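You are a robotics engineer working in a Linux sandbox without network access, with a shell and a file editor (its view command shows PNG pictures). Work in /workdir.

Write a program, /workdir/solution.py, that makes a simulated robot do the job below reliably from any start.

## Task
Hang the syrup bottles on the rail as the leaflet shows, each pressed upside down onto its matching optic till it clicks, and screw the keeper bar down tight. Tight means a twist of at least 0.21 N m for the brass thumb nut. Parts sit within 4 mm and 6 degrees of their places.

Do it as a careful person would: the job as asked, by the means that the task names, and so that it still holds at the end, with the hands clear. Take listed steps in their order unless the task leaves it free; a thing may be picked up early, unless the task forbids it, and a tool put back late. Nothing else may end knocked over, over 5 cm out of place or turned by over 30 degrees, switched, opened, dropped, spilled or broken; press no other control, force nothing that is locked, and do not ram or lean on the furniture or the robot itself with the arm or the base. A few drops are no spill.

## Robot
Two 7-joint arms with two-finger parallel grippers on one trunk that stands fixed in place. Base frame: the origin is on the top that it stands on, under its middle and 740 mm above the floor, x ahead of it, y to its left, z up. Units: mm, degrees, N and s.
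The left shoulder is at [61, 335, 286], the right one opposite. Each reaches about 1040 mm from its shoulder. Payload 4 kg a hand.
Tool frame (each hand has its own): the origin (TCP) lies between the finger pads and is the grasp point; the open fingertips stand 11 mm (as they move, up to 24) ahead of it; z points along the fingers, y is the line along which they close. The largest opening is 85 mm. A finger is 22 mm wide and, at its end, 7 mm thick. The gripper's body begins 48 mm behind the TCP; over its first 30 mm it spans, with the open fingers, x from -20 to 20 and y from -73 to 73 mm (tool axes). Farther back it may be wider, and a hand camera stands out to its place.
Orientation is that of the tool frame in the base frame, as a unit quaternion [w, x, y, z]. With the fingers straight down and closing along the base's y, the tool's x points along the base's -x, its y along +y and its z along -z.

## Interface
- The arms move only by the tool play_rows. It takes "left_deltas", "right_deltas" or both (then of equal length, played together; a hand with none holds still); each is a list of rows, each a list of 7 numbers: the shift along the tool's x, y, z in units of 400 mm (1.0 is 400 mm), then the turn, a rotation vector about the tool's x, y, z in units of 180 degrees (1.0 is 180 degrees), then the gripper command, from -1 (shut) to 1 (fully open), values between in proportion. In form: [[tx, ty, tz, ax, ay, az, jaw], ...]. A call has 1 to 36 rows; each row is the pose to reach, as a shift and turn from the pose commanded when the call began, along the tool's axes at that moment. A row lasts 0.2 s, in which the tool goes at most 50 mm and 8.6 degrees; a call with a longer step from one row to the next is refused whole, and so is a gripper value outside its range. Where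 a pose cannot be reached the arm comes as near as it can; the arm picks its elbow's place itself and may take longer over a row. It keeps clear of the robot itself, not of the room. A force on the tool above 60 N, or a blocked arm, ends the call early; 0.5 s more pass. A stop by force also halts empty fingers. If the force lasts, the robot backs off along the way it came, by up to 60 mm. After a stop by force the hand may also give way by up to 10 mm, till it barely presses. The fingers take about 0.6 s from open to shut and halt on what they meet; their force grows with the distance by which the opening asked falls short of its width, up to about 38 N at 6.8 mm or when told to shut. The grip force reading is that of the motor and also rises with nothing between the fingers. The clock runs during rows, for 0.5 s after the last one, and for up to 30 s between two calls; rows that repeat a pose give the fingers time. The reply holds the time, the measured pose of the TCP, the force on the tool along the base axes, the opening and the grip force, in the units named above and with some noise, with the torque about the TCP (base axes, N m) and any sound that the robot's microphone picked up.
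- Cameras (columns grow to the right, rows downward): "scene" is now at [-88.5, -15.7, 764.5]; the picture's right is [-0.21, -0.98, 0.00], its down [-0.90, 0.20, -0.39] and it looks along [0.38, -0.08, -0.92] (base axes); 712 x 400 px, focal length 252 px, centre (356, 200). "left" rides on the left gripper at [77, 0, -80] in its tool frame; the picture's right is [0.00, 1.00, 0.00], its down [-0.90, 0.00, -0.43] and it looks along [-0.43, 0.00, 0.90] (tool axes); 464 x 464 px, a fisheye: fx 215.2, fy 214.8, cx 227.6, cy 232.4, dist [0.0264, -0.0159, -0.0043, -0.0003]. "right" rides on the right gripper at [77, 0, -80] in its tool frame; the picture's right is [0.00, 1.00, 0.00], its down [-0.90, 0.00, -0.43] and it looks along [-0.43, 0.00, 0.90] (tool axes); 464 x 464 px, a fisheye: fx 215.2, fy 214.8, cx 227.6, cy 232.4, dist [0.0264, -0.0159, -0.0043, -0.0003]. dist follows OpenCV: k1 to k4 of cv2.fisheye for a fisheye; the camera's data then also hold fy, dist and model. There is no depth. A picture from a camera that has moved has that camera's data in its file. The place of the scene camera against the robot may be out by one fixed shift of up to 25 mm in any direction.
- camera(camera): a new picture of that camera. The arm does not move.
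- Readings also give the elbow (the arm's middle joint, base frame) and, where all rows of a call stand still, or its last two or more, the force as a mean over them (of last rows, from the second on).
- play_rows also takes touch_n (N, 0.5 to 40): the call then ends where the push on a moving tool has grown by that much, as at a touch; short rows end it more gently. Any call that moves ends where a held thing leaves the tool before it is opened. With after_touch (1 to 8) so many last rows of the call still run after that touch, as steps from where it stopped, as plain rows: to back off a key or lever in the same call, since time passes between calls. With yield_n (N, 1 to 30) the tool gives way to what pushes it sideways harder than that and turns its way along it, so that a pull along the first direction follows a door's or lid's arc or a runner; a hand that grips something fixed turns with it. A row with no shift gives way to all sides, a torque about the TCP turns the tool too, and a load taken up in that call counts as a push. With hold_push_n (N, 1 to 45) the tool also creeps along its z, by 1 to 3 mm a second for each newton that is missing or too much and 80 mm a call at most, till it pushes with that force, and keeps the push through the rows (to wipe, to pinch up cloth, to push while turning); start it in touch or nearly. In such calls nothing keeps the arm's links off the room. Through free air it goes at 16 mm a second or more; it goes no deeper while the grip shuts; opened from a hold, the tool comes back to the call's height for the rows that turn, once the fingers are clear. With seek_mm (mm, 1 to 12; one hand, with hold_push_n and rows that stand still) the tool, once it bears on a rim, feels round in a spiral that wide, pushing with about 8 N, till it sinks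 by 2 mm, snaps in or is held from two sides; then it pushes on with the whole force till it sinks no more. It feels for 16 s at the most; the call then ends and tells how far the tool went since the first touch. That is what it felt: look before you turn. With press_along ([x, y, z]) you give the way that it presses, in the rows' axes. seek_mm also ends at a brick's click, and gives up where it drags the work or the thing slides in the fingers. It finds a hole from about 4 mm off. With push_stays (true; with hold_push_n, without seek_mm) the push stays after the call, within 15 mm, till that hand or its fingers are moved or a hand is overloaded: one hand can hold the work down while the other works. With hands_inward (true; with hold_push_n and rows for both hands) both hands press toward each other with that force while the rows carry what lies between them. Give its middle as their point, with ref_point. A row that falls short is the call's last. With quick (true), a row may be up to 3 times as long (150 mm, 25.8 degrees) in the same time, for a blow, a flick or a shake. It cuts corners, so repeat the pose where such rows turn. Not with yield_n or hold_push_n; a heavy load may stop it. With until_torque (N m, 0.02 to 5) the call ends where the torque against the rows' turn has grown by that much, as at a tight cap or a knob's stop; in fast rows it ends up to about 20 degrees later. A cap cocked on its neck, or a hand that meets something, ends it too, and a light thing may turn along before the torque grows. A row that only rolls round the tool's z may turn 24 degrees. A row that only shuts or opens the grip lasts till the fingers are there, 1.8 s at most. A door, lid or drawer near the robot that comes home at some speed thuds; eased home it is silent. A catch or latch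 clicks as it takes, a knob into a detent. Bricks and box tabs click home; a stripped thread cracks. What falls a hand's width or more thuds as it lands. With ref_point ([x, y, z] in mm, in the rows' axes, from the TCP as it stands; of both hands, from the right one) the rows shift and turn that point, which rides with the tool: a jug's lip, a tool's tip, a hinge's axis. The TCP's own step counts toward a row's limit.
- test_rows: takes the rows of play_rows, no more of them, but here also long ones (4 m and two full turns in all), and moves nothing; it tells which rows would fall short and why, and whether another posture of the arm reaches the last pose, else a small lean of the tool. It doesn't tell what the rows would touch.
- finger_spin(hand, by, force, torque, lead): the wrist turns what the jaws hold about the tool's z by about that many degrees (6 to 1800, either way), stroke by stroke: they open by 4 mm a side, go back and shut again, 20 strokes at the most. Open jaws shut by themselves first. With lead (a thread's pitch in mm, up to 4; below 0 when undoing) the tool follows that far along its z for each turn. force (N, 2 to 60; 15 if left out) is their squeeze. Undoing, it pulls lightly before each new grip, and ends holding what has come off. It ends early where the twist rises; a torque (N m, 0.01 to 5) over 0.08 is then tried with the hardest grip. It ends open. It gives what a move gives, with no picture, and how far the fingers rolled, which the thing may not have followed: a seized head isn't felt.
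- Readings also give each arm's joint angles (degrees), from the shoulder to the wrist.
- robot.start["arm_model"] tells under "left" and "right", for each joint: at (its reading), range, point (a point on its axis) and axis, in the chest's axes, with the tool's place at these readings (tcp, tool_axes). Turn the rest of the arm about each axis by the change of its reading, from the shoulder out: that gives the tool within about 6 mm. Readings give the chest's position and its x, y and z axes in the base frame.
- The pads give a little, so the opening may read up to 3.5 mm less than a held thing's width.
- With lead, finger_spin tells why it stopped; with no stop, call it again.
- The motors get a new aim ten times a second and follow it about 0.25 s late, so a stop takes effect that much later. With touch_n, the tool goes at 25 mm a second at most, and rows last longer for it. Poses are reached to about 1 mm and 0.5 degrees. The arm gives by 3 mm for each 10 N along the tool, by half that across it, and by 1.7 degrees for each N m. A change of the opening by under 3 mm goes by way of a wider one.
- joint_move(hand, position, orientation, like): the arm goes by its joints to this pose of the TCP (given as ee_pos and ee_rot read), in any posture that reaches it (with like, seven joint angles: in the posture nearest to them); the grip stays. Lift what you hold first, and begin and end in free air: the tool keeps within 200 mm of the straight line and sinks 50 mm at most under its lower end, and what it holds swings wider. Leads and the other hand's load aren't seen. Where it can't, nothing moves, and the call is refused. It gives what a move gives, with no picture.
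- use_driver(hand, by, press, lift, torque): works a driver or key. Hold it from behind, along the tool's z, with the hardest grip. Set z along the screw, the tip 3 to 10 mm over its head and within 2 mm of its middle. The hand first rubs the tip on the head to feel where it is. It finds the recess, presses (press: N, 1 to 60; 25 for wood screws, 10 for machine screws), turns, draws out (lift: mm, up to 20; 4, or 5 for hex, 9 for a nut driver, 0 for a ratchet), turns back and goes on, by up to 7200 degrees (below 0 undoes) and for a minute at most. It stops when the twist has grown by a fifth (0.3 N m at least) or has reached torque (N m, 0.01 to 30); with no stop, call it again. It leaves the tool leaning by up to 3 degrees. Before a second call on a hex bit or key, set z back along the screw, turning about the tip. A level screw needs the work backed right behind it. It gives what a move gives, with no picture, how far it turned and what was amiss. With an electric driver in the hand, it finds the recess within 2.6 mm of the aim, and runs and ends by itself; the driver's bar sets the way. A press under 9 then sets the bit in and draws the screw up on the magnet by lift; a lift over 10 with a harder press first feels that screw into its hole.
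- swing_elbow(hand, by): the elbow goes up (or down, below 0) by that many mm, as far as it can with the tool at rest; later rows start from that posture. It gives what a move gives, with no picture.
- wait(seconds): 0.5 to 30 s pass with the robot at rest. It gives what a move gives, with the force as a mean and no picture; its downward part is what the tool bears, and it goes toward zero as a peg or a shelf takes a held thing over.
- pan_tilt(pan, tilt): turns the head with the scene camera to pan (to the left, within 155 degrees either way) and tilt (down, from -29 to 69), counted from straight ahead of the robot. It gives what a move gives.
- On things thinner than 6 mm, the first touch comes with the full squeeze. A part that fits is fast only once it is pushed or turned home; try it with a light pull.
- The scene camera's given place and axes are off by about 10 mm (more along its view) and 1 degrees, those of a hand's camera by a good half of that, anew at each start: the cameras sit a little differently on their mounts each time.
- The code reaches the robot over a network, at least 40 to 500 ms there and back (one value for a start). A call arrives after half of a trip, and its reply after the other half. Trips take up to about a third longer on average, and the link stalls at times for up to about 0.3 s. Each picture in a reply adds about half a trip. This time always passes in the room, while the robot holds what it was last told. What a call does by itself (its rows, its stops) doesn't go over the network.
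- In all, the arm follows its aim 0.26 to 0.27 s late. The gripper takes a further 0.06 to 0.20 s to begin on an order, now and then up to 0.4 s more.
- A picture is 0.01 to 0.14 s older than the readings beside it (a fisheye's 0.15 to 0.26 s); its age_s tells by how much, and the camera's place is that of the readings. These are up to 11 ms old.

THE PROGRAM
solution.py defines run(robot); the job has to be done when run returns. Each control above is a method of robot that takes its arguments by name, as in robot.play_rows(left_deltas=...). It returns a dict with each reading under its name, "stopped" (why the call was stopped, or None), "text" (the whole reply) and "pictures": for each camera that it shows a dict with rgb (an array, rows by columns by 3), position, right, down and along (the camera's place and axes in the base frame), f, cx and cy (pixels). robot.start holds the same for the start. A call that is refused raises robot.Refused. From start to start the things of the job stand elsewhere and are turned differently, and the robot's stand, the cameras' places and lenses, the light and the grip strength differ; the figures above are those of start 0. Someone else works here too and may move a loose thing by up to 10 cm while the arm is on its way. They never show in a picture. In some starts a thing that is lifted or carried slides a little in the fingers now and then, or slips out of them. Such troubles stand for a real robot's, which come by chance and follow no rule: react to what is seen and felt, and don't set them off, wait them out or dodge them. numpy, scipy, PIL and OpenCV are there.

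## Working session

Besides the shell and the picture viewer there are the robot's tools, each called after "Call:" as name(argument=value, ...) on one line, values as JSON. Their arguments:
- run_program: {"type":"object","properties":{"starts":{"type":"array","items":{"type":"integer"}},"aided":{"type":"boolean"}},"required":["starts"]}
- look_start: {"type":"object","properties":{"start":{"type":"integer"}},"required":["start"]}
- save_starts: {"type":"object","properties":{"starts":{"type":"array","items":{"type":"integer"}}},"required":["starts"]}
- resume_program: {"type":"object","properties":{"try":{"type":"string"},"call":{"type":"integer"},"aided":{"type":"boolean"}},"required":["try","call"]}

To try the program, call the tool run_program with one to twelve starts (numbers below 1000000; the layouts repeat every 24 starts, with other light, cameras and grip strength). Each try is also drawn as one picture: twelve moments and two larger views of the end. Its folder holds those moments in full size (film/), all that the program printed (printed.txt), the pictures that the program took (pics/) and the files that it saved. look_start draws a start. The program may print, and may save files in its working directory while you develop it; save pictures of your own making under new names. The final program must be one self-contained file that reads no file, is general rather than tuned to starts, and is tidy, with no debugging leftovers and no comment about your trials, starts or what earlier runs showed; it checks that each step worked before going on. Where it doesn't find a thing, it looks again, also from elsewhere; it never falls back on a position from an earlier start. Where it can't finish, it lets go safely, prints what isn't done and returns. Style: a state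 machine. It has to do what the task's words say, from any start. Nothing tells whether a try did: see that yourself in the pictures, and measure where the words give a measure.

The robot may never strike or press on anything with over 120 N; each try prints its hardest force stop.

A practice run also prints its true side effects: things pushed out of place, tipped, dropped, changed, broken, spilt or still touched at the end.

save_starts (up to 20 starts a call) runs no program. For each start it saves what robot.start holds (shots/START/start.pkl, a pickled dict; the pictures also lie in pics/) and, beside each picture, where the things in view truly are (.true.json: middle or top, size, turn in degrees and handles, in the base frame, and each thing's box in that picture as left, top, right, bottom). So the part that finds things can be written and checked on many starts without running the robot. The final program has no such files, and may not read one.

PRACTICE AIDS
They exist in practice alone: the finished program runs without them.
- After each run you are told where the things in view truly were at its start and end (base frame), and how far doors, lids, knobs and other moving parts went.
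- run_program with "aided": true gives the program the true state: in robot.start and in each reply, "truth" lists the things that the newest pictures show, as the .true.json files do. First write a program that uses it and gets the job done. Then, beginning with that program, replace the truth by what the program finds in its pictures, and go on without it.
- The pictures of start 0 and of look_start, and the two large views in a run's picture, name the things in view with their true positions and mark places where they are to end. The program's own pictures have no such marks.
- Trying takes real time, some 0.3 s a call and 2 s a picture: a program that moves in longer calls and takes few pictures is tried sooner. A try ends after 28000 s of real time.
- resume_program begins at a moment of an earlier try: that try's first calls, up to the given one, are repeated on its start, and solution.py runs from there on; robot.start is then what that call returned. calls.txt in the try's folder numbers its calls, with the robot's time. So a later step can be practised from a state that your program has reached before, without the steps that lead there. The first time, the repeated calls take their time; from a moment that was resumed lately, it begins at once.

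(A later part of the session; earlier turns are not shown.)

```bash
cd /workdir && cat src/e_arm* src/f_plan* src/g_grasp* src/h_fit*
```

```text
FULL_OPENING = 85.0


def fingertip(opening):
    """How far the fingertips stand ahead of the TCP at this opening."""
    return float(np.sqrt(57.15 ** 2 - (opening / 2 - 5.5) ** 2) - 33.0)


def gripper(hand, opening):
    """The finger pads, and the rest of the gripper as far as it stands in its camera's way."""
    h, t, pads, rest = opening / 2, fingertip(opening), Shape(), Shape()
    for side in (1, -1):
        pads.box((-10.8, 10), (side * h, side * (h + 6.2)), (t - 38, t - 0.8))
        rest.box((-10, 10), (side * (h + 6.9), side * (h + 16)), (t - 50, t - 9), edges="")
        rest.box((-19, 19), (side * (h - 6), side * (h + 30)), (t - 80, t - 39), edges="")
        rest.box((-20, 20), (side * 8, side * (h + 30)), (-90, t - 59), edges="")
    rest.box((-38, 38), (-45, 45), (-160, -68), edges="")
    return [Thing("gripper", shape, np.eye(4), hand=hand) for shape in (pads, rest)]


def tool_balls(opening):
    """Balls (x, y, z, radius) that hold the hand, with a margin that grows away from the fingertips."""
    h, t = opening / 2, fingertip(opening)
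    finger = [(x, h + 3.5, t - 4.5, 5) for x in (-7, 0, 7)]
    finger += [(x, h + 7.5, t - z, 9.5) for x in (-3.5, 3.5) for z in (16, 31)]
    finger += [(x, h + 15, t - 53, 16) for x in (-4, 4)]
    finger += [(0, h / 2 + 41, -60, 19), (0, 60, -82, 18), (0, 46, -102, 20), (0, h / 2 + 9, -62, 20)]
    body = [(0, 0, -98, 42), (0, 0, -130, 45), (0, 0, -165, 50), (0, 0, -205, 50), (0, 0, -250, 50),
            (78, 0, -90, 21), (87, 0, -112, 22), (52, 0, -112, 17), (-40, 0, -92, 27), (-40, 0, -122, 27),
            (52, 22, -180, 34), (52, -22, -180, 34)]
    return np.array(finger + [(x, -y, z, r) for x, y, z, r in finger] + body, float)


class Arm:
    """One arm's joints: where they put the tool and the links, and which readings reach a pose."""

    UPPER, FORE, HAND = 420.8, 314.4, 309.5
    LINK_RADII = np.array([58] * 2 + [56] * 5 + [58] * 2 + [54] * 3 + [50] * 3, float)

    def __init__(self, hand, start):
        model, chest = start["arm_model"][hand], np.array(start["chest position"])
        self.at, self.limits = np.array(model["at"]), np.array(model["range"], float)
        self.points, self.axes = np.array(model["point"]) + chest, unit(model["axis"])
        self.tcp = np.array(model["tcp"]) + chest
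        self.tool_axes = Rotation.from_matrix(np.array(model["tool_axes"]).T).as_matrix()
        self.side = 1 if hand == "left" else -1
        self.signs = np.array([-self.side, 1, self.side, 1, self.side, 1, self.side])
        self.shoulder = np.array([*self.points[0, :2], self.points[1, 2]])

    def forward(self, q):
        """Tool poses, and each joint's point and axis, for rows of joint angles."""
        q = np.atleast_2d(q)
        r, t = np.broadcast_to(np.eye(3), (len(q), 3, 3)), np.zeros((len(q), 3))
        points, axes = np.empty((2, len(q), 7, 3))
        for i in range(7):
            points[:, i], axes[:, i] = r @ self.points[i] + t, r @ self.axes[i]
            r = r @ turn(self.axes[i], q[:, i] - self.at[i])
            t = points[:, i] - r @ self.points[i]
        return pose(r @ self.tcp + t, r @ self.tool_axes), points, axes

    def links(self, q):
        """Tool poses and the centres of the link balls: shoulder, upper arm, elbow, forearm, wrist."""
        tool, p, a = self.forward(q)
        shoulder, elbow, wrist = p[:, 1], p[:, 3], p[:, 5]
        centres = [shoulder + 14 * a[:, 1], shoulder - 14 * a[:, 1]]
        centres += [shoulder + (elbow - shoulder) * s / 6 for s in range(1, 6)]
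        centres += [elbow + 14 * a[:, 3], elbow - 14 * a[:, 3]]
        centres += [elbow + (wrist - elbow) * s / 5 for s in range(1, 5)]
        centres += [wrist + 14 * a[:, 5], wrist - 14 * a[:, 5]]
        return tool, np.stack(centres, 1)

    def balls(self, q, opening):
        """Balls (x, y, z, radius) that hold the whole arm in one posture."""
        (tool,), (links,) = self.links(q)
        own = tool_balls(opening)
        return np.vstack([np.column_stack([links, self.LINK_RADII]), np.column_stack([apply(tool, own[:, :3]), own[:, 3]])])

    def follow(self, goal, q, rounds=8):
        """The postures nearest to q that reach the goal poses, and which of them did."""
        q = np.array(np.atleast_2d(q), float)
        for left in range(rounds, -1, -1):
            tool, points, axes = self.forward(q)
            spin = Rotation.from_matrix(goal[..., :3, :3] @ tool[:, :3, :3].transpose(0, 2, 1)).as_rotvec()
            miss = np.hstack([(goal[..., :3, 3] - tool[:, :3, 3]) / 300, spin])
            worst = np.abs(miss).max(1)
            if not left or worst.max() < 3e-4:
                return q, worst < 2e-3
            j = np.concatenate([np.cross(axes, tool[:, None, :3, 3] - points) / 300, axes], 2)
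            step = (j @ np.linalg.solve(j.transpose(0, 2, 1) @ j + 3e-4 * np.eye(6), miss[..., None]))[..., 0]
            q += np.degrees(step * np.minimum(1, 0.4 / (np.abs(step).max(1, keepdims=True) + 1e-9)))

    def room(self, q):
        """Degrees to the nearest joint limit."""
        return np.minimum(q - self.limits[:, 0], self.limits[:, 1] - q).min(-1)

    def postures(self, goals, swings=np.arange(-100, 101, 20)):
        """Postures for each goal pose over the elbow's swing, with the index of the goal that each one reaches."""
        index = np.repeat(np.arange(len(goals)), len(swings))
        swing = np.radians(np.tile(swings, len(goals)))[:, None]
        wrist = (goals[:, :3, 3] - self.HAND * goals[:, :3, 2] - self.shoulder)[index]
        span, along = norm(wrist)[:, None], unit(wrist)
        cosine = np.clip((self.UPPER ** 2 + span ** 2 - self.FORE ** 2) / (2 * self.UPPER * span), -1, 0.999)
        up = unit(EZ - along * along[:, 2:])
        upper = cosine * along + np.sqrt(1 - cosine ** 2) * (np.cos(swing) * up + np.sin(swing) * np.cross(along, up))

        def aim(v):
            return np.degrees([np.arctan2(v[:, 1], v[:, 0]), np.arccos(np.clip(v[:, 2], -1, 1))])

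        a1, a2 = aim(upper)
        frame = turn(EZ, a1) @ turn(EY, a2)
        a3, a4 = aim(np.einsum("nji,nj->ni", frame, unit(wrist - self.UPPER * upper)))
        rest = (frame @ turn(EZ, a3) @ turn(EY, a4)).transpose(0, 2, 1) @ goals[index, :3, :3]
        a = np.column_stack([a1, a2, a3, a4, *aim(rest[:, :, 2]), np.degrees(np.arctan2(-rest[:, 2, 1], rest[:, 2, 0]))])
        a = np.vstack([a, a * [1, -1, 1, 1, 1, 1, 1] + [180, 0, 180, 0, 0, 0, 0]])
        a = np.vstack([a, a * [1, 1, 1, 1, 1, -1, 1] + [0, 0, 0, 0, 180, 0, 180]])
        q, index = wrap(a * self.signs), np.tile(index, 4)
        keep = (self.room(q) > 0) & (np.tile(span[:, 0], 4) < self.UPPER + self.FORE)
        q, index = q[keep], index[keep]
        if not len(q):
            return q, index
        q, reached = self.follow(goals[index], q, rounds=5)
        return q[reached], index[reached]
def robot_body():
    """The robot's own fixed parts: the mast between the arms, and the arms' columns."""
    foot = make_solid(((-135, 64), (-33, 33), (0, 128)), ((-215, -45), (-90, 90), (690, 840)),
                      lathes=[([(53, 0), (53, 58)], (-8, 0))])
    pole = make_solid(((-38, 38), (-23, 23), (0, 660)))
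    column = make_solid(lathes=[([(48, 0), (48, 205)], (0, 0))])
    return [Thing("robot", foot, np.eye(4)), Thing("robot", pole, pose((0, 0, 100), turn(EY, -14.5))),
            Thing("robot", column, upright(61, 335)), Thing("robot", column, upright(61, -335))]


class Space:
    """The free space for one arm, with its fingers and its load as they are or will be."""

    def __init__(self, arm, obstacles, other_balls, wall, opening, load=None):
        self.arm, self.obstacles, self.other, self.wall = arm, obstacles, other_balls, wall
        self.hand_balls = tool_balls(opening)
        if load is not None:
            kind, in_hand = load
            balls = np.array(LOAD_BALLS[kind], float)
            self.hand_balls = np.vstack([self.hand_balls, np.column_stack([apply(in_hand, balls[:, :3]), balls[:, 3]])])

    def _gaps(self, centres, radii, cap):
        flat, r = centres.reshape(-1, 3), np.tile(radii, len(centres))
        gap = np.minimum(flat[:, 2], flat[:, 0] - self.wall) - r
        for thing in self.obstacles:
            hull = apply(thing.at, thing.shape.corners)
            reach = (r + cap)[:, None]
            near = np.flatnonzero(((flat > hull.min(0) - reach) & (flat < hull.max(0) + reach)).all(1))
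            if len(near):
                gap[near] = np.minimum(gap[near], thing.shape.distance(apply(inverse(thing.at), flat[near])) - r[near])
        squares = (flat ** 2).sum(1)[:, None] - 2 * flat @ self.other[:, :3].T + (self.other[:, :3] ** 2).sum(1)
        gap = np.minimum(gap, (np.sqrt(np.maximum(squares, 0)) - self.other[:, 3]).min(1) - r)
        return np.minimum(gap.reshape(centres.shape[:2]).min(1), cap)

    def _column_gaps(self, centres, radii):
        offset = centres - self.arm.shoulder
        offset[..., 2] = np.maximum(offset[..., 2], 0)
        return (norm(offset) - radii - 48).min(1)

    def hand_gap(self, tools, cap=40.0):
        """The least gap of the hand and its load, for each tool pose."""
        centres, radii = apply(tools, self.hand_balls[:, :3]), self.hand_balls[:, 3]
        return np.minimum(self._gaps(centres, radii, cap), self._column_gaps(centres, radii))

    def gap(self, q, cap=40.0):
        """The least gap of the whole arm, for each posture."""
        tools, links = self.arm.links(q)
        radii = self.arm.LINK_RADII
        gap = np.minimum(self.hand_gap(tools, cap), self._gaps(links[:, 2:], radii[2:], cap))
        gap = np.minimum(gap, self._column_gaps(links[:, 10:], radii[10:] - 8))
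        own = apply(inverse(tools), links[:, :8])
        apart = norm(own[:, :, None] - self.hand_balls[:, :3]) - self.hand_balls[:, 3] - (radii[:8, None] - 8)
        return np.minimum(gap, apart.min((1, 2)))

    def passable(self, a, b, need):
        """Whether the straight way in joint space keeps the gap; need holds it for both ends and between."""
        n = int(np.sum(np.abs(b - a) * [10, 12, 8, 8, 4, 5, 2]) / 45) + 2
        share = np.linspace(0, 1, n)
        for part in (share[2::4], share):
            q = a + (b - a) * part[:, None]
            if len(q) and (self.gap(q) < need(q)).any():
                return False
        return True

    def route(self, start, goal, rng, margin=22.0, tries=500):
        """Joint waypoints from start to goal, or None."""
        ends = np.array([start, goal])
        at_ends = np.minimum(self.gap(ends) - 2, margin)

        def need(q):
            away = np.abs(q[:, None] - ends).max(2)
            return np.minimum((at_ends + 0.6 * np.maximum(away - 8, 0)).min(1), margin)

        if self.passable(start, goal, need):
            return [start, goal]
        low = np.maximum(ends.min(0) - 45, self.arm.limits[:, 0] + 6)
        high = np.minimum(ends.max(0) + 45, self.arm.limits[:, 1] - 6)
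        trees = [([start], [-1]), ([goal], [-1])]

        def grow(tree, toward, stride):
            nodes, parents = tree
            i = int(norm((np.array(nodes) - toward) * [1, 1, 1, 1, 0.5, 0.6, 0.3]).argmin())
            step = toward - nodes[i]
            new = nodes[i] + step * min(1, stride / (np.abs(step).max() + 1e-9))
            if not self.passable(nodes[i], new, need):
                return None
            nodes.append(new)
            parents.append(i)
            return new

        def branch(tree):
            nodes, parents = tree
            i = len(nodes) - 1
            while i >= 0:
                yield nodes[i]
                i = parents[i]

        for attempt in range(tries):
            new = grow(trees[attempt % 2], rng.uniform(low, high), rng.uniform(15, 60))
            if new is not None and grow(trees[1 - attempt % 2], new, 360) is not None:
                return self._shorten(list(branch(trees[0]))[::-1] + list(branch(trees[1]))[1:], need)
        return None

    def _shorten(self, path, need):
        for _ in range(2):
            path = [p for a, b in zip(path, path[1:]) for p in (a, (a + b) / 2)] + path[-1:]
            out, i = [path[0]], 0
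            while i < len(path) - 1:
                i = next(j for j in range(len(path) - 1, i, -1) if j == i + 1 or self.passable(path[i], path[j], need))
                out.append(path[i])
            path = out[::-1]
        return path


def rate_strokes(space, stations):
    """Rate straight strokes of the tool through the stations, each an array with one pose for each candidate.

    The work is done at the first station, and the stroke is entered at the second. Returns three arrays,
    over the postures that can do it: the candidate, the merit, and the posture at the entry.
    """
    arm, alive = space.arm, np.arange(len(stations[0]))
    for tools in stations:
        alive = alive[space.hand_gap(tools[alive], cap=1.0) > 0] if len(alive) else alive
    first, index = arm.postures(stations[0][alive]) if len(alive) else (np.zeros((0, 7)), alive)
    index, merit, entry = alive[index], np.full(len(first), 100.0), first
    for number, tools in enumerate(stations):
        if not len(index):
            return index, merit, entry
        q, reached = arm.follow(tools[index], first, rounds=6)
        ease = np.min([arm.room(q) - 3, np.abs(q[:, 5]) - 10, q[:, 3] - 16], axis=0)
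        keep = np.flatnonzero(reached & (ease > 0) & (np.abs(q - first).max(1) < 50))
        gap = space.gap(q[keep], cap=12.0) if len(keep) else np.zeros(0)
        keep, gap = keep[gap > 0], gap[gap > 0]
        entry = q if number == 1 else entry
        first, entry, index = first[keep], entry[keep], index[keep]
        merit = np.min([merit[keep], 2 * np.minimum(ease[keep], 15), 18 + gap], axis=0)
    if len(index):
        elbow = arm.forward(first)[1][:, 3, 2]
        merit = merit - np.maximum(0, 560 - elbow) / 15 - np.maximum(0, np.abs(first[:, 2]) - 100) / 10
    return index, merit, entry
def grip(centre, heading, lean, ahead):
    """A tool pose in a part's frame.

    The camera's side faces heading; lean tips the wrist toward that side (below zero) or away from it;
    the point centre lies so far ahead of the TCP.
    """
    r = turn(EZ, heading) @ turn(EY, -lean) @ np.diag([1.0, -1, -1])
    return pose(np.array(centre, float) - ahead * r[:, 2], r)


class Grasp:
    """One way to hold a part: its width between the fingers, and tool poses that hold it so, each with a cost."""

    def __init__(self, width, spare, grips, seats=True):
        self.width, self.opening, self.seats = width, width + spare, seats
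        self.grips, self.costs = (np.array(column, float) for column in zip(*grips))


def sine(degrees):
    return float(np.sin(np.radians(degrees)))


def steps(half, step):
    return range(-half, half + 1, step)


GRASPS = {
    "bracket": [
        Grasp(36.3, 18, [(grip((0, 0, 30), h, lean, 10), abs(lean) / 6) for h in (90, -90) for lean in steps(60, 10)]),
        Grasp(33.6, 18, [(grip((11 * sine(90 - lean), 0, 15 + 10 * abs(sine(lean))), h, sign * lean, fingertip(33.6)),
                          4 + abs(lean) / 6 + sign) for h, sign in ((180, 1), (0, -1)) for lean in steps(70, 10)])],
    "optic": [
        Grasp(41.4, 18, [(grip((0, 0, 58), h + turned, lean, 5), abs(lean) / 8 + abs(turned) / 6 + extra)
                         for h, extra in ((180, 0), (0, 2)) for turned in steps(45, 15) for lean in steps(60, 15)])],
    "bottle": [
        Grasp(48.8, 24, [(grip((0, 0, z), 180 + turned, lean, 3), (90 - lean) / 5 + abs(turned) / 8 + (z - 66) / 6)
                         for z in (66, 84) for turned in steps(50, 10) for lean in (88, 82, 76)]),
        Grasp(26.2, 22, [(grip((0, 0, 139), h, lean, 10), abs(lean) / 5)
                         for h in range(0, 360, 30) for lean in steps(60, 20)], seats=False)],
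    "sleeve": [
        Grasp(21.4, 22, [(grip((0, 0, 32), h, lean, 10), abs(lean) / 5)
                         for h in range(0, 360, 30) for lean in steps(45, 15)])],
    "nut": [
        Grasp(31.5, 20, [(grip((0, 0, 3), h, 0, fingertip(31.5)), 0) for h in range(0, 360, 15)]),
        Grasp(31.5, 20, [(grip((0, 0, 3 + 11 * abs(sine(lean))), h, lean, fingertip(31.5)), abs(lean) / 5)
                         for h in range(0, 360, 30) for lean in (-35, -20, 20, 35)], seats=False)],
    "bar": [
        Grasp(30.0, 22, [(grip((0, y, 1 + 11 * abs(sine(lean))), h, lean, fingertip(30)), abs(y) / 6 + abs(lean) / 2)
                         for y in (0, -44, 44) for h in (90, -90) for lean in (-15, 0, 15)])],
}
# A finer choice of grips, for a small part that stands in a corner.
CRAMPED = {kind: Grasp(width, 16, [(grip((0, 0, low + 11 * abs(sine(lean))), h, lean, fingertip(width)) @ pose(aside * EX),
                                    abs(lean) / 5 + abs(aside) / 2) for h in range(0, 360, 15) for lean in steps(60, 10)
                                   for aside in (-4, 0, 4)], seats=False)
           for kind, width, low in (("nut", 31.5, 3), ("sleeve", 21.4, 22))}
# The turns about its upright axis that leave a part as it was, and how far it sinks onto its seat.
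SYMMETRIES = {"sleeve": range(0, 360, 30), "nut": range(0, 360, 15), "bar": (0, 180)}
OVERLAP = {"bracket": SLOT_TOP, "optic": HOOK_UNDERSIDE - TONGUE_END, "bottle": CORK_TOP - COLLAR_TOP,
           "sleeve": STUD_TOP - POST_TOP, "bar": STUD_TOP - POST_TOP - SLEEVE_HEIGHT,
           "nut": STUD_TOP - POST_TOP - SLEEVE_HEIGHT - BAR_THICKNESS}
BACK, LIFT, HOVER = 60.0, 45.0, 22.0


def seat(kind, y):
    """Where a part ends, in the stand's frame."""
    bracket_z = RAIL_TOP - SLOT_TOP
    optic_z = bracket_z + BRACKET_TOP - HOOK_UNDERSIDE
    bar_z = POST_TOP + SLEEVE_HEIGHT
    return {"bracket": upright(RAIL_X - SLOT_X, y, bracket_z),
            "optic": upright(POST_X, y, optic_z),
            "bottle": pose((POST_X, y, optic_z + COLLAR_TOP + BOTTLE_HEIGHT), turn(EX, 180)),
            "sleeve": upright(POST_X, y, POST_TOP),
            "bar": upright(POST_X, 0, bar_z),
            "nut": upright(POST_X, y, bar_z + BAR_THICKNESS)}[kind]
STILL = np.zeros((1, 3))
ON_TABLE = (10, 10, 0.05, 0.02, 0.02, 10)
IN_FINGERS = (0.4, 0.2, 0.4, 0.2, 0.3, 0.5)
SLID = (1.5, 0.2, 1.5, 0.3, 0.8, 0.8)
IN_PLACE = (2, 2, 0.7, 0.3, 0.3, 0.5)
LOOSELY = (3, 3, 3, 3, 3, 3)


def lattice(*spans):
    """Shifts on a grid; each span is (half width, step)."""
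    axes = [np.arange(-int(half / step), int(half / step) + 1) * step for half, step in spans]
    return np.stack(np.meshgrid(*axes, *[[0.0]] * (3 - len(spans))), -1).reshape(-1, 3)


def without(things, *left_out):
    return [thing for thing in things if all(thing is not other for other in left_out)]


def search(thing, views, others, seeds, moves, blur=1.2):
    """The best pose among the seeds and their moves, and how well the views bear it out, from 0 to 1."""
    slack = norm(moves).max() + max(norm(apply(seed, thing.shape.middle) - apply(seeds[0], thing.shape.middle)) for seed in seeds)
    blockers = [view.blockers(thing.moved(seeds[0]), without(others, thing), slack) for view in views]
    merits = []
    for seed in seeds:
        sums, counts = map(sum, zip(*[view.support(thing.moved(seed), near, moves, blur) for view, near in zip(views, blockers)]))
        edges, patches = sums / (counts + [[4], [1]])
        merits.append(0.6 * edges + 0.4 * patches if thing.shape.patches else edges)
    i, j = np.unravel_index(np.argmax(merits), (len(seeds), len(moves)))
    return shifted(seeds[i], moves[j]), float(merits[i][j])


def merit(thing, views, others):
    return search(thing, views, others, [thing.at], STILL, 0.7)[1]


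def nearest_views(point, views, others, count=4):
    """The views that show this point best."""
    marker = Thing("point", SHAPES["nut"], pose(point))
    points = point + lattice((12, 12), (12, 12))
    worth = [(view.in_sight(points, view.blockers(marker, others)).mean() + 0.01) * view.scale(point) for view in views]
    return [views[i] for i in np.argsort(worth)[::-1][:count]]


def edge_terms(view, thing, others, reach):
    """Edge misses in pixels, their weights, and how a twist of the thing or of the camera changes them."""
    points, pixels, normals = view.edges(thing, view.blockers(thing, others))
    if not len(points):
        return np.zeros(0), np.zeros(0), np.zeros((0, 6)), np.zeros((0, 6))
    miss, weight = view.match(pixels, normals, reach)
    p = apply(inverse(view.eye), points)
    slope = np.column_stack([np.sum((view.lens(p + 0.01 * e) - pixels) * normals, 1) / 0.01 for e in np.eye(3)])
    pivot = view.tool if thing.hand else thing.pivot
    own = slope @ view.eye[:3, :3].T @ pivot[:3, :3]
    return (miss, weight / (1 + (miss / (0.25 * reach)) ** 2),
            np.hstack([own, np.radians(np.cross(apply(inverse(pivot), points), own))]),
            -np.hstack([slope, np.radians(np.cross(p, slope))]))


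def fit(free, views, others, reaches=(3, 3, 2, 2, 1.5, 1.5), cameras=()):
    """Draw the things onto the pictures' edges, and the cameras' mounts with them where these are named.

    free maps each thing to how far its pose may be off, along and about the axes of its pivot.
    """
    things = list(free)
    spread = np.concatenate([*free.values(), *[(5, 5, 8, 0.7, 0.7, 0.7)] * len(cameras)])
    gone = np.concatenate([np.zeros(6 * len(things)), *[untwist(camera.mount) for camera in cameras]])
    for reach in reaches:
        h, g = np.diag(spread ** -2.0), -gone / spread ** 2
        for (i, thing), view in itertools.product(enumerate(things), views):
            if thing.hand in (None, view.hand):
                miss, weight, by_thing, by_camera = edge_terms(view, thing, [*without(others, *things), *things], reach)
                j = np.zeros((len(miss), len(spread) // 6, 6))
                j[:, i] = by_thing
                if view.camera in cameras:
                    j[:, len(things) + cameras.index(view.camera)] = by_camera
                j = j.reshape(len(miss), len(spread))
                h, g = h + j.T @ (j * weight[:, None]), g + j.T @ (weight * miss)
        change = np.linalg.solve(h, g)
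        gone += change
        for item, step in zip([*things, *cameras], change.reshape(-1, 6)):
            if isinstance(item, Camera):
                item.mount = item.mount @ twist(step)
            else:
                item.at = item.pivot @ twist(step) @ inverse(item.pivot) @ item.at
```

```bash
cd /workdir && cat src/i_find* src/k_scene* src/l_planner*
```

```text
SURE, LIKELY = 0.6, 0.53
CELL = 4.0
GROUND = np.stack(np.meshgrid(np.arange(-200, 600, CELL), np.arange(-900, 600, CELL), [0.0], indexing="ij"), -1)[:, :, 0]


def rough_calibration(view):
    """Learn a camera's place from the finger pads in its picture, and the table's hue in it."""
    (pads, rest), screens = view.screens, view.screens
    view.screens = [rest]
    at, _ = search(pads, [view], [], [np.eye(4)], lattice((16, 2), (16, 2), (22, 2.5)), blur=2.5)
    at, _ = search(pads, [view], [], [at], lattice((3, 0.75), (3, 0.75), (4.5, 1.5)))
    view.camera.mount = pose(-at[:3, 3] @ MOUNT[:3, :3])
    fit({pads: [0.01] * 6}, [view], [], cameras=[view.camera])
    view.screens = screens
    points = view.tool[:3, 3] * [0, 1, 0] + 280 * EX + lattice((100, 10), (200, 10))
    red, blue = view.hues
    view.camera.table_hue = float(np.median(sample(blue - red, view.project(points[view.in_sight(points, screens)]))))


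def chart(views, tone, z):
    """How far the views agree that there is this tone at each place of the ground grid, at this height."""
    points = (GROUND + z * EZ).reshape(-1, 3)
    total, weight = np.zeros(len(points)), np.full(len(points), 0.05)
    for view in views:
        pixels = view.project(points)
        w = np.minimum(view.scale(points), 0.6) * sample(view.clear, pixels)
        total, weight = total + w * sample(view.tones[tone], pixels), weight + w
    return np.float32(total / weight).reshape(GROUND.shape[:2])


def spread(image, x, y=None):
    return cv2.GaussianBlur(image, (0, 0), (y or x) / CELL, sigmaY=x / CELL)


def peaks(image, count, apart):
    top = (image == ndimage.maximum_filter(image, int(2 * apart / CELL) + 1)) & (image > 0.1 * image.max())
    return GROUND[top][np.argsort(-image[top])[:count]]


def best_of(thing, views, others, trials, freedom=ON_TABLE, blur=1.5):
    """Search each trial (seeds, moves), fit the most promising ones, and return the best thing with its merit."""
    found = sorted((search(thing, views, others, *trial, blur) for trial in trials), key=lambda f: -f[1])
    best = (None, -1.0)
    for at, rough in found[:3]:
        if rough > found[0][1] - 0.05:
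            candidate = thing.moved(at)
            fit({candidate: freedom}, views, others)
            best = max(best, (candidate, merit(candidate, views, others)), key=lambda f: f[1])
    return best


def find_stand(views, others):
    """The stand, by its three labels in a row."""
    labels = [spread(chart(views, colour, 8.3), 9, 14) for colour in COLOURS]
    cells = int(PITCH / CELL)
    rows = np.max([np.roll(a, cells, 1) * b * np.roll(c, -cells, 1) for a, b, c in itertools.permutations(labels)], axis=0)
    trials = [([upright(*label, yaw) @ upright(-47, 0) for yaw in range(-10, 11, 2)], lattice((9, 3), (15, 3)))
              for label in peaks(rows, 2, 60)]
    return best_of(Thing("stand", SHAPES["stand"], np.eye(4)), views, others, trials, blur=2.0)


def read_labels(stand, views):
    """Where each colour belongs along the rail."""
    def strength(colour, y):
        points = apply(stand.at, (47, y, 8.3) + lattice((6, 2), (28, 2)))
        return sum(sample(view.tones[colour], view.project(points[view.in_sight(points, view.screens, stand)])).sum() for view in views)

    strengths = {(colour, y): strength(colour, y) for colour in COLOURS for y in (-PITCH, 0, PITCH)}
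    return dict(max((list(zip(COLOURS, ys)) for ys in itertools.permutations((-PITCH, 0, PITCH))),
                    key=lambda order: sum(strengths[place] for place in order)))


def find_leaflet(views, others):
    """The leaflet's board, by the red and the green bottle in its view from above."""
    red, green = (spread(chart(views, colour, 36), 16) for colour in ("red", "green"))
    pairs = np.roll(red, 11, 1) * np.roll(green, -11, 1) * (clearance(others, GROUND + 30 * EZ) > 30)
    lean = pose((17, -101, 6.8), turn(EY, -30))
    trials = [([upright(*panel, yaw) @ lean for yaw in range(-24, 41, 4)], lattice((24, 6), (24, 6)))
              for panel in peaks(pairs, 3, 50)]
    return best_of(Thing("leaflet", SHAPES["leaflet"], np.eye(4)), views, others, trials, blur=2.0)


def clearance(things, points):
    flat = points.reshape(-1, 3)
    return np.min([t.shape.distance(apply(inverse(t.at), flat)) for t in things], axis=0).reshape(points.shape[:-1])


def on_table(stand, points, margin=0.0):
    x, y, _ = np.moveaxis(apply(inverse(stand.at), points), -1, 0)
    return (x > TABLE_BACK + margin) & (x < TABLE_FRONT - margin) & (np.abs(y) < TABLE_SIDE - margin)


# For each kind: the tone that gives it away, that tone's height and radius, and the step in which its turn is tried.
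SIGNS = {"bottle": ("own", 100, 20, 360), "optic": ("own", 77, 19, 20), "bracket": ("grey", 38, 16, 15),
         "sleeve": ("bore", 45, 5, 360), "nut": ("bore", 18, 5, 360)}


def find_part(part, views, others, allowed):
    """A part that stands on the table, anywhere on the allowed cells of the ground grid."""
    tone, z, radius, step = SIGNS[part.kind]
    image = chart(views, part.colour if tone == "own" else tone, z)
    image = (spread(image, 0.6 * radius) - spread(image, 1.8 * radius)) * allowed
    lit = image > 0
    image[lit] *= clearance(others, GROUND[lit] + z * EZ * (tone != "bore")) > 9
    places = peaks(image, 8 if tone == "bore" else 4, max(12, 1.5 * radius))
    best = (None, 0.0)
    for place in places:
        near = nearest_views(place + z * EZ, views, others)
        turns = [upright(*place, yaw) for yaw in range(0, 360, 3 * step)]
        at, _ = search(part, near, others, turns, lattice((15, 3), (15, 3)), 2.0)
        turns = [at @ upright(0, 0, 0, yaw) for yaw in range(0, 360, step)]
        best = max(best, best_of(part, near, others, [(turns, lattice((4, 2), (4, 2)))]), key=lambda f: f[1])
        if best[1] > SURE:
            break
    return best


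def label_turn(bottle, views, others):
    """How far a bottle must be turned about its axis for its label to lie as seen, and how clearly that shows."""
    angles = np.arange(0, 360, 2)
    normals = turn(EZ, angles) @ EX
    own = (24.4 * normals[:, None] + np.arange(28, 76, 5)[:, None] * EZ).reshape(-1, 3)
    evidence = np.zeros(len(angles))
    for view in views:
        at = view.place_of(bottle)
        points = apply(at, own)
        toward = view.eye[:3, 3] - points
        outward = np.repeat(normals @ at[:3, :3].T, len(own) // len(angles), 0)
        facing = np.sum(unit(toward - (toward @ at[:3, 2])[:, None] * at[:3, 2]) * outward, 1)
        weight = ramp(facing, 0.35, 0.7) * ramp(np.sum(unit(toward) * outward, 1), 0.1, 0.4) * view.scale(points)
        weight *= view.in_sight(points, view.blockers(bottle, others))
        red, blue = (sample(hue, view.project(points)) for hue in view.hues)
        tint = {"green": -red, "yellow": -0.4 * blue, "red": 0.6 * red}[bottle.colour]
        body = view.project(apply(at, lattice((8, 4), (8, 4)) + 92 * EZ))
        red, blue = (np.median(sample(hue, body)) for hue in view.hues)
        full = {"green": -red, "yellow": -0.4 * blue, "red": 0.6 * red}[bottle.colour]
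        evidence += (weight * np.clip(1 - 2.5 * tint / max(full, 0.15), -1, 1)).reshape(len(angles), -1).mean(1)
    fits = (np.abs(wrap(angles[:, None] - angles)) <= LABEL_ARC) @ evidence
    rival = fits[np.abs(wrap(angles - angles[fits.argmax()])) >= 10].max()
    return float(wrap(angles[fits.argmax()])), float(fits.max() - rival)


def find_bar(bar, views, others, allowed):
    """The bar, flat or tipped off its rest."""
    blobs, count = ndimage.label((chart(views, "blue", 16) * allowed) > 0.3)
    if not count:
        return None, 0.0
    points = GROUND[blobs == np.bincount(blobs.ravel())[1:].argmax() + 1]
    along = np.linalg.svd(points - points.mean(0), full_matrices=False)[2][0]
    reach = points @ along
    middle = points.mean(0) + along * ((reach.max() + reach.min()) / 2 - reach.mean())
    level = upright(*middle[:2], 0, wrap(np.degrees(np.arctan2(along[1], along[0])) - 90, 180))
    trials = [([level @ pose(z * EZ, turn(EY, tilt)) @ upright(0, 0, -BAR_THICKNESS / 2)], lattice((6, 2), (12, 3)))
              for z, tilt in ((16, 0), (4, 0), (11, 30), (11, -30))]
    return best_of(bar, views, others, trials, (5, 5, 2, 0.5, 8, 3))


def find_rest(bar, views, others):
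    """The bar's rest, near the bar."""
    rest = Thing("rest", SHAPES["rest"], np.eye(4))
    near = nearest_views(bar.middle, views, others)
    trials = [([upright(*bar.middle[:2]) @ upright(x, 0)], lattice((3, 3), (120, 4))) for x in steps(72, 9)]
    return best_of(rest, near, others, trials)


def calibrate(views, things, others):
    """Fit both cameras' mounts together with the finger pads and these things on the table."""
    free, screens = {thing: ON_TABLE for thing in things}, [view.screens for view in views]
    for hand, view in {view.hand: view for view in views}.items():
        free[Thing("pads", view.screens[0].shape, np.eye(4), hand=hand)] = (0.3, 0.3, 0.3, 0.05, 0.05, 0.05)
    for view in views:
        view.screens = view.screens[1:]
    fit(free, views, others, (4, 4, 3, 3, 2, 2, 1.5, 1.5), list({view.camera: None for view in views}))
    for view, own in zip(views, screens):
        view.screens = own


def follow_part(part, view, others):
    """A loose part near its last pose, from one close picture."""
    turns = [part.pivot @ upright(0, 0, 0, yaw) @ inverse(part.pivot) @ part.at
             for yaw in ((0, -5, 5) if part.kind in ("bracket", "optic") else (0,))]
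    freedom = (5, 5, 1, 0.5, 8, 3) if part.kind == "bar" else ON_TABLE[:5] + (5 if len(turns) > 1 else 0.02,)
    return best_of(part, [view], others, [(turns, lattice((6, 1.5), (6, 1.5)))], freedom)


def follow_held(part, view, others):
    """A part in the fingers: where it was, unless the picture clearly shows that it has slid or swung."""
    options = [best_of(part, [view], others, [([part.at], STILL)], IN_FINGERS)]
    for swings, doubt in (((0,), 0.05), ((-12, -8, -4, 4, 8, 12), 0.12)):
        seeds = [pose(rotation=turn(EY, angle)) @ part.at for angle in swings]
        found, merit_found = best_of(part, [view], others, [(seeds, lattice((12, 1), (0, 1), (12, 1)))], SLID)
        options.append((found, merit_found - doubt))
    return max(options, key=lambda option: option[1])
class Slot:
    """A place on the stand, and the part that sits there."""

    def __init__(self, kind, y, colour=None):
        self.kind, self.y, self.colour, self.part = kind, y, colour, None

    def __str__(self):
        side = "left" if self.y > 0 else "right" if self.y < 0 else "middle"
        return self.kind if self.kind == "bar" else f"{self.colour or side} {self.kind}"


class Scene:
    """What is known of the table: the stand and its slots, the other fixed things, and the parts."""

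    def __init__(self):
        self.stand, self.slots = None, []
        self.fixtures, self.parts = robot_body(), []

    def set_stand(self, stand, order):
        """Take in the stand, with its slots in the leaflet's order."""
        self.stand = stand
        self.fixtures.append(stand)
        self.slots = ([Slot("bracket", y) for y in order.values()]
                      + [Slot(kind, y, colour) for kind in ("optic", "bottle") for colour, y in order.items()]
                      + [Slot("sleeve", -POST_Y), Slot("sleeve", POST_Y), Slot("bar", 0.0)]
                      + [Slot("nut", -POST_Y), Slot("nut", POST_Y)])

    @property
    def things(self):
        return self.fixtures + self.parts

    @property
    def loose(self):
        return without(self.parts, *[slot.part for slot in self.slots])

    @property
    def wall(self):
        return self.stand.at[0, 3] + TABLE_BACK if self.stand else -200.0

    @property
    def next_slots(self):
        """The empty slots of the first step that is not done."""
        empty = [slot for slot in self.slots if slot.part is None]
        return [slot for slot in empty if slot.kind == empty[0].kind]

    def seat(self, slot):
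        return self.stand.at @ seat(slot.kind, slot.y)

    def support(self, slot):
        """The thing that bears the slot's part."""
        below = {"optic": "bracket", "bottle": "optic"}.get(slot.kind)
        return next((other.part for other in self.slots if (other.kind, other.y) == (below, slot.y)), self.stand)

    @property
    def free_ground(self):
        """The cells of the ground grid on which a part can stand and be seen."""
        free = on_table(self.stand, GROUND)
        for leaflet in (t for t in self.fixtures if t.kind == "leaflet"):
            x, y, _ = np.moveaxis(apply(inverse(upright(*leaflet.at[:2, 3], 0, yaw_of(leaflet.at))), GROUND), -1, 0)
            free &= (x > 0) | (np.abs(y) > 215 - 0.4 * x)
        return free
PARKED = {"left": np.array([0.0, -12, 90, 88, 0, 90, 0]), "right": np.array([0.0, -12, 90, 88, 0, 90, 0])}
GOOD, NO_WAY = 8.0, -99.0


class Leg:
    """One carry: a hand takes the part by a grip and brings it to goal, a slot's seat or a place on the table."""

    def __init__(self, part, hand, grasp, grip, goal, slot=None):
        self.part, self.hand, self.grasp, self.grip, self.goal, self.slot = part, hand, grasp, grip, goal, slot

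    @property
    def rise(self):
        return OVERLAP[self.part.kind] + HOVER if self.slot else LIFT


def grip_frame(part):
    """The frame to which a part's grips refer: its own, but level for a bar that lies tipped."""
    if part.kind != "bar":
        return part.at
    return upright(*part.middle, yaw_of(part.at @ upright(0, 0, 0, 90)) - 90) @ upright(0, 0, -BAR_THICKNESS / 2)


class Planner:
    """Chooses hands, grips and postures, for a scene in which the idle arm is parked."""

    def __init__(self, scene, arms):
        self.scene, self.arms = scene, arms

    def space(self, hand, opening, part=None):
        other = HANDS[hand == HANDS[0]]
        return Space(self.arms[hand], [t for t in without(self.scene.things, part) if not t.hand],
                     self.arms[other].balls(PARKED[other], FULL_OPENING), self.scene.wall, opening)

    def strokes(self, hand, part, opening, tools, rise, placing):
        """Rate the strokes that take the part up, or put it down, at these tool poses."""
        space = self.space(hand, opening, part)
        raised, back = shifted(tools, rise * EZ), tools @ pose(-BACK * EZ)
        stations = [tools, *((raised, back) if placing else (back, raised)), tools @ pose(-BACK / 2 * EZ)]
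        return rate_strokes(space, stations)

    def merits(self, hand, part, grasp, places, rise=LIFT, grips=slice(None)):
        """The merit of each grip (columns) with the part at each place (rows)."""
        tools = places[:, None] @ grasp.grips[grips]
        _, first, same = np.unique(tools.reshape(-1, 16).round(3) + 0.0, axis=0, return_index=True, return_inverse=True)
        index, merit, _ = self.strokes(hand, part, grasp.opening, tools.reshape(-1, 4, 4)[first], rise, False)
        best = np.full(len(first), NO_WAY)
        np.maximum.at(best, index, merit)
        return best[same].reshape(tools.shape[:2])

    def picks(self, part):
        def rate(grasps):
            return {(hand, grasp): self.merits(hand, part, grasp, grip_frame(part)[None])[0]
                    for hand in HANDS for grasp in grasps}

        picks = rate(GRASPS[part.kind])
        if part.kind in CRAMPED and max(merits.max() for merits in picks.values()) < GOOD:
            picks.update(rate([CRAMPED[part.kind]]))
        return picks

    def goals(self, slot):
        return np.array([self.scene.seat(slot) @ upright(0, 0, 0, yaw) for yaw in SYMMETRIES.get(slot.kind, [0])])

    def places(self, slot, part=None):
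        part = part or Thing(slot.kind, SHAPES[slot.kind], np.eye(4))
        return {(hand, grasp): self.merits(hand, part, grasp, self.goals(slot), OVERLAP[slot.kind] + HOVER)
                for hand in HANDS for grasp in GRASPS[slot.kind] if grasp.seats}

    def direct(self, part, slot, picks, places):
        """The best single carry to the slot, with its merit."""
        best = (NO_WAY / 2, None)
        for (hand, grasp), merits in places.items():
            both = np.minimum(merits, picks[hand, grasp]) - grasp.costs
            i, j = np.unravel_index(both.argmax(), both.shape)
            if both[i, j] > best[0]:
                best = (both[i, j], Leg(part, hand, grasp, grasp.grips[j], self.goals(slot)[i], slot))
        return best

    def spots(self, part, count=14):
        """Roomy places on the table, spread out, the nearest to the part and the stand first."""
        points = GROUND[::5, ::5].reshape(-1, 3)
        points = points[on_table(self.scene.stand, points, 90) & (points[:, 0] > 120)]
        others = [t for t in without(self.scene.things, part) if not t.hand]
        room = np.minimum(clearance(others, points + 10 * EZ), 110)
        worth = room - (norm(points - part.middle) + norm(points - self.scene.stand.middle)) / 20
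        chosen = []
        for point in points[room > 55][np.argsort(-worth[room > 55])]:
            if len(chosen) < count and all(norm(point - other) > 70 for other in chosen):
                chosen.append(point)
        return chosen

    def has_room(self, part, at):
        balls = np.array(LOAD_BALLS[part.kind], float)
        centres = apply(at, balls[:, :3])
        others = [t for t in without(self.scene.things, part) if not t.hand]
        return (clearance(others, centres) - balls[:, 3]).min() > 25 and on_table(self.scene.stand, centres, 60).all()

    def by_table(self, part, picks, places):
        """The best carry to a place on the table from which a second one reaches the slot, with its merit."""
        def shortlist(merits, grasp):
            worth = merits - grasp.costs
            return np.argsort(-worth)[:min(8, int((merits > NO_WAY).sum()))]

        places = {way: merits.max(0) for way, merits in places.items()}
        best = (NO_WAY / 2, None)
        for spot in self.spots(part):
            stops = np.array([at for at in (upright(*spot, yaw) for yaw in range(0, 360, 30)) if self.has_room(part, at)])
            onward = np.full(len(stops), NO_WAY)
            for (hand, grasp), merits in places.items():
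                some = shortlist(merits, grasp)
                if len(some) and len(stops):
                    worth = np.minimum(self.merits(hand, part, grasp, stops, grips=some), merits[some]) - grasp.costs[some]
                    onward = np.maximum(onward, worth.max(1))
            stops, onward = stops[onward > best[0]], onward[onward > best[0]]
            for (hand, grasp), merits in picks.items():
                some = shortlist(merits, grasp)
                if len(some) and len(stops):
                    worth = np.minimum(self.merits(hand, part, grasp, stops, grips=some), merits[some]) - grasp.costs[some]
                    worth = np.minimum(worth, onward[:, None]) + 0.1 * np.maximum(worth, onward[:, None])
                    i, j = np.unravel_index(worth.argmax(), worth.shape)
                    if worth[i, j] > best[0]:
                        best = (worth[i, j], Leg(part, hand, grasp, grasp.grips[some[j]], stops[i]))
            if best[0] > GOOD + 8:
                break
        return best

    def next_leg(self, slots, parts):
        """The next carry toward one of these slots, the hardest slot first; None if there is none."""
        picks = {part: self.picks(part) for part in parts}
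        places = {slot: self.places(slot, next((p for p in parts if slot.colour and p.colour == slot.colour), None))
                  for slot in slots}
        ease = {slot: max((m - way[1].costs).max() for way, m in places[slot].items()) for slot in slots}
        for slot in sorted((slot for slot in slots if ease[slot] > NO_WAY / 2), key=ease.get):
            fitting = [part for part in parts if part.colour == slot.colour]
            flat = [part for part in fitting if part.kind != "bar" or part.at[2, 2] > 0.98]
            best = max([(NO_WAY / 2, None)] + [self.direct(part, slot, picks[part], places[slot]) for part in flat],
                       key=lambda option: option[0])
            if best[0] < min(GOOD, ease[slot] - 6) and fitting:
                part = max(fitting, key=lambda p: max((m - way[1].costs).max() for way, m in picks[p].items()))
                detour = self.by_table(part, picks[part], places[slot])
                best = detour if detour[0] > best[0] + 8 else best
            if best[1]:
                best[1].merit = (best[0], ease[slot])
                return best[1]
        return None
```

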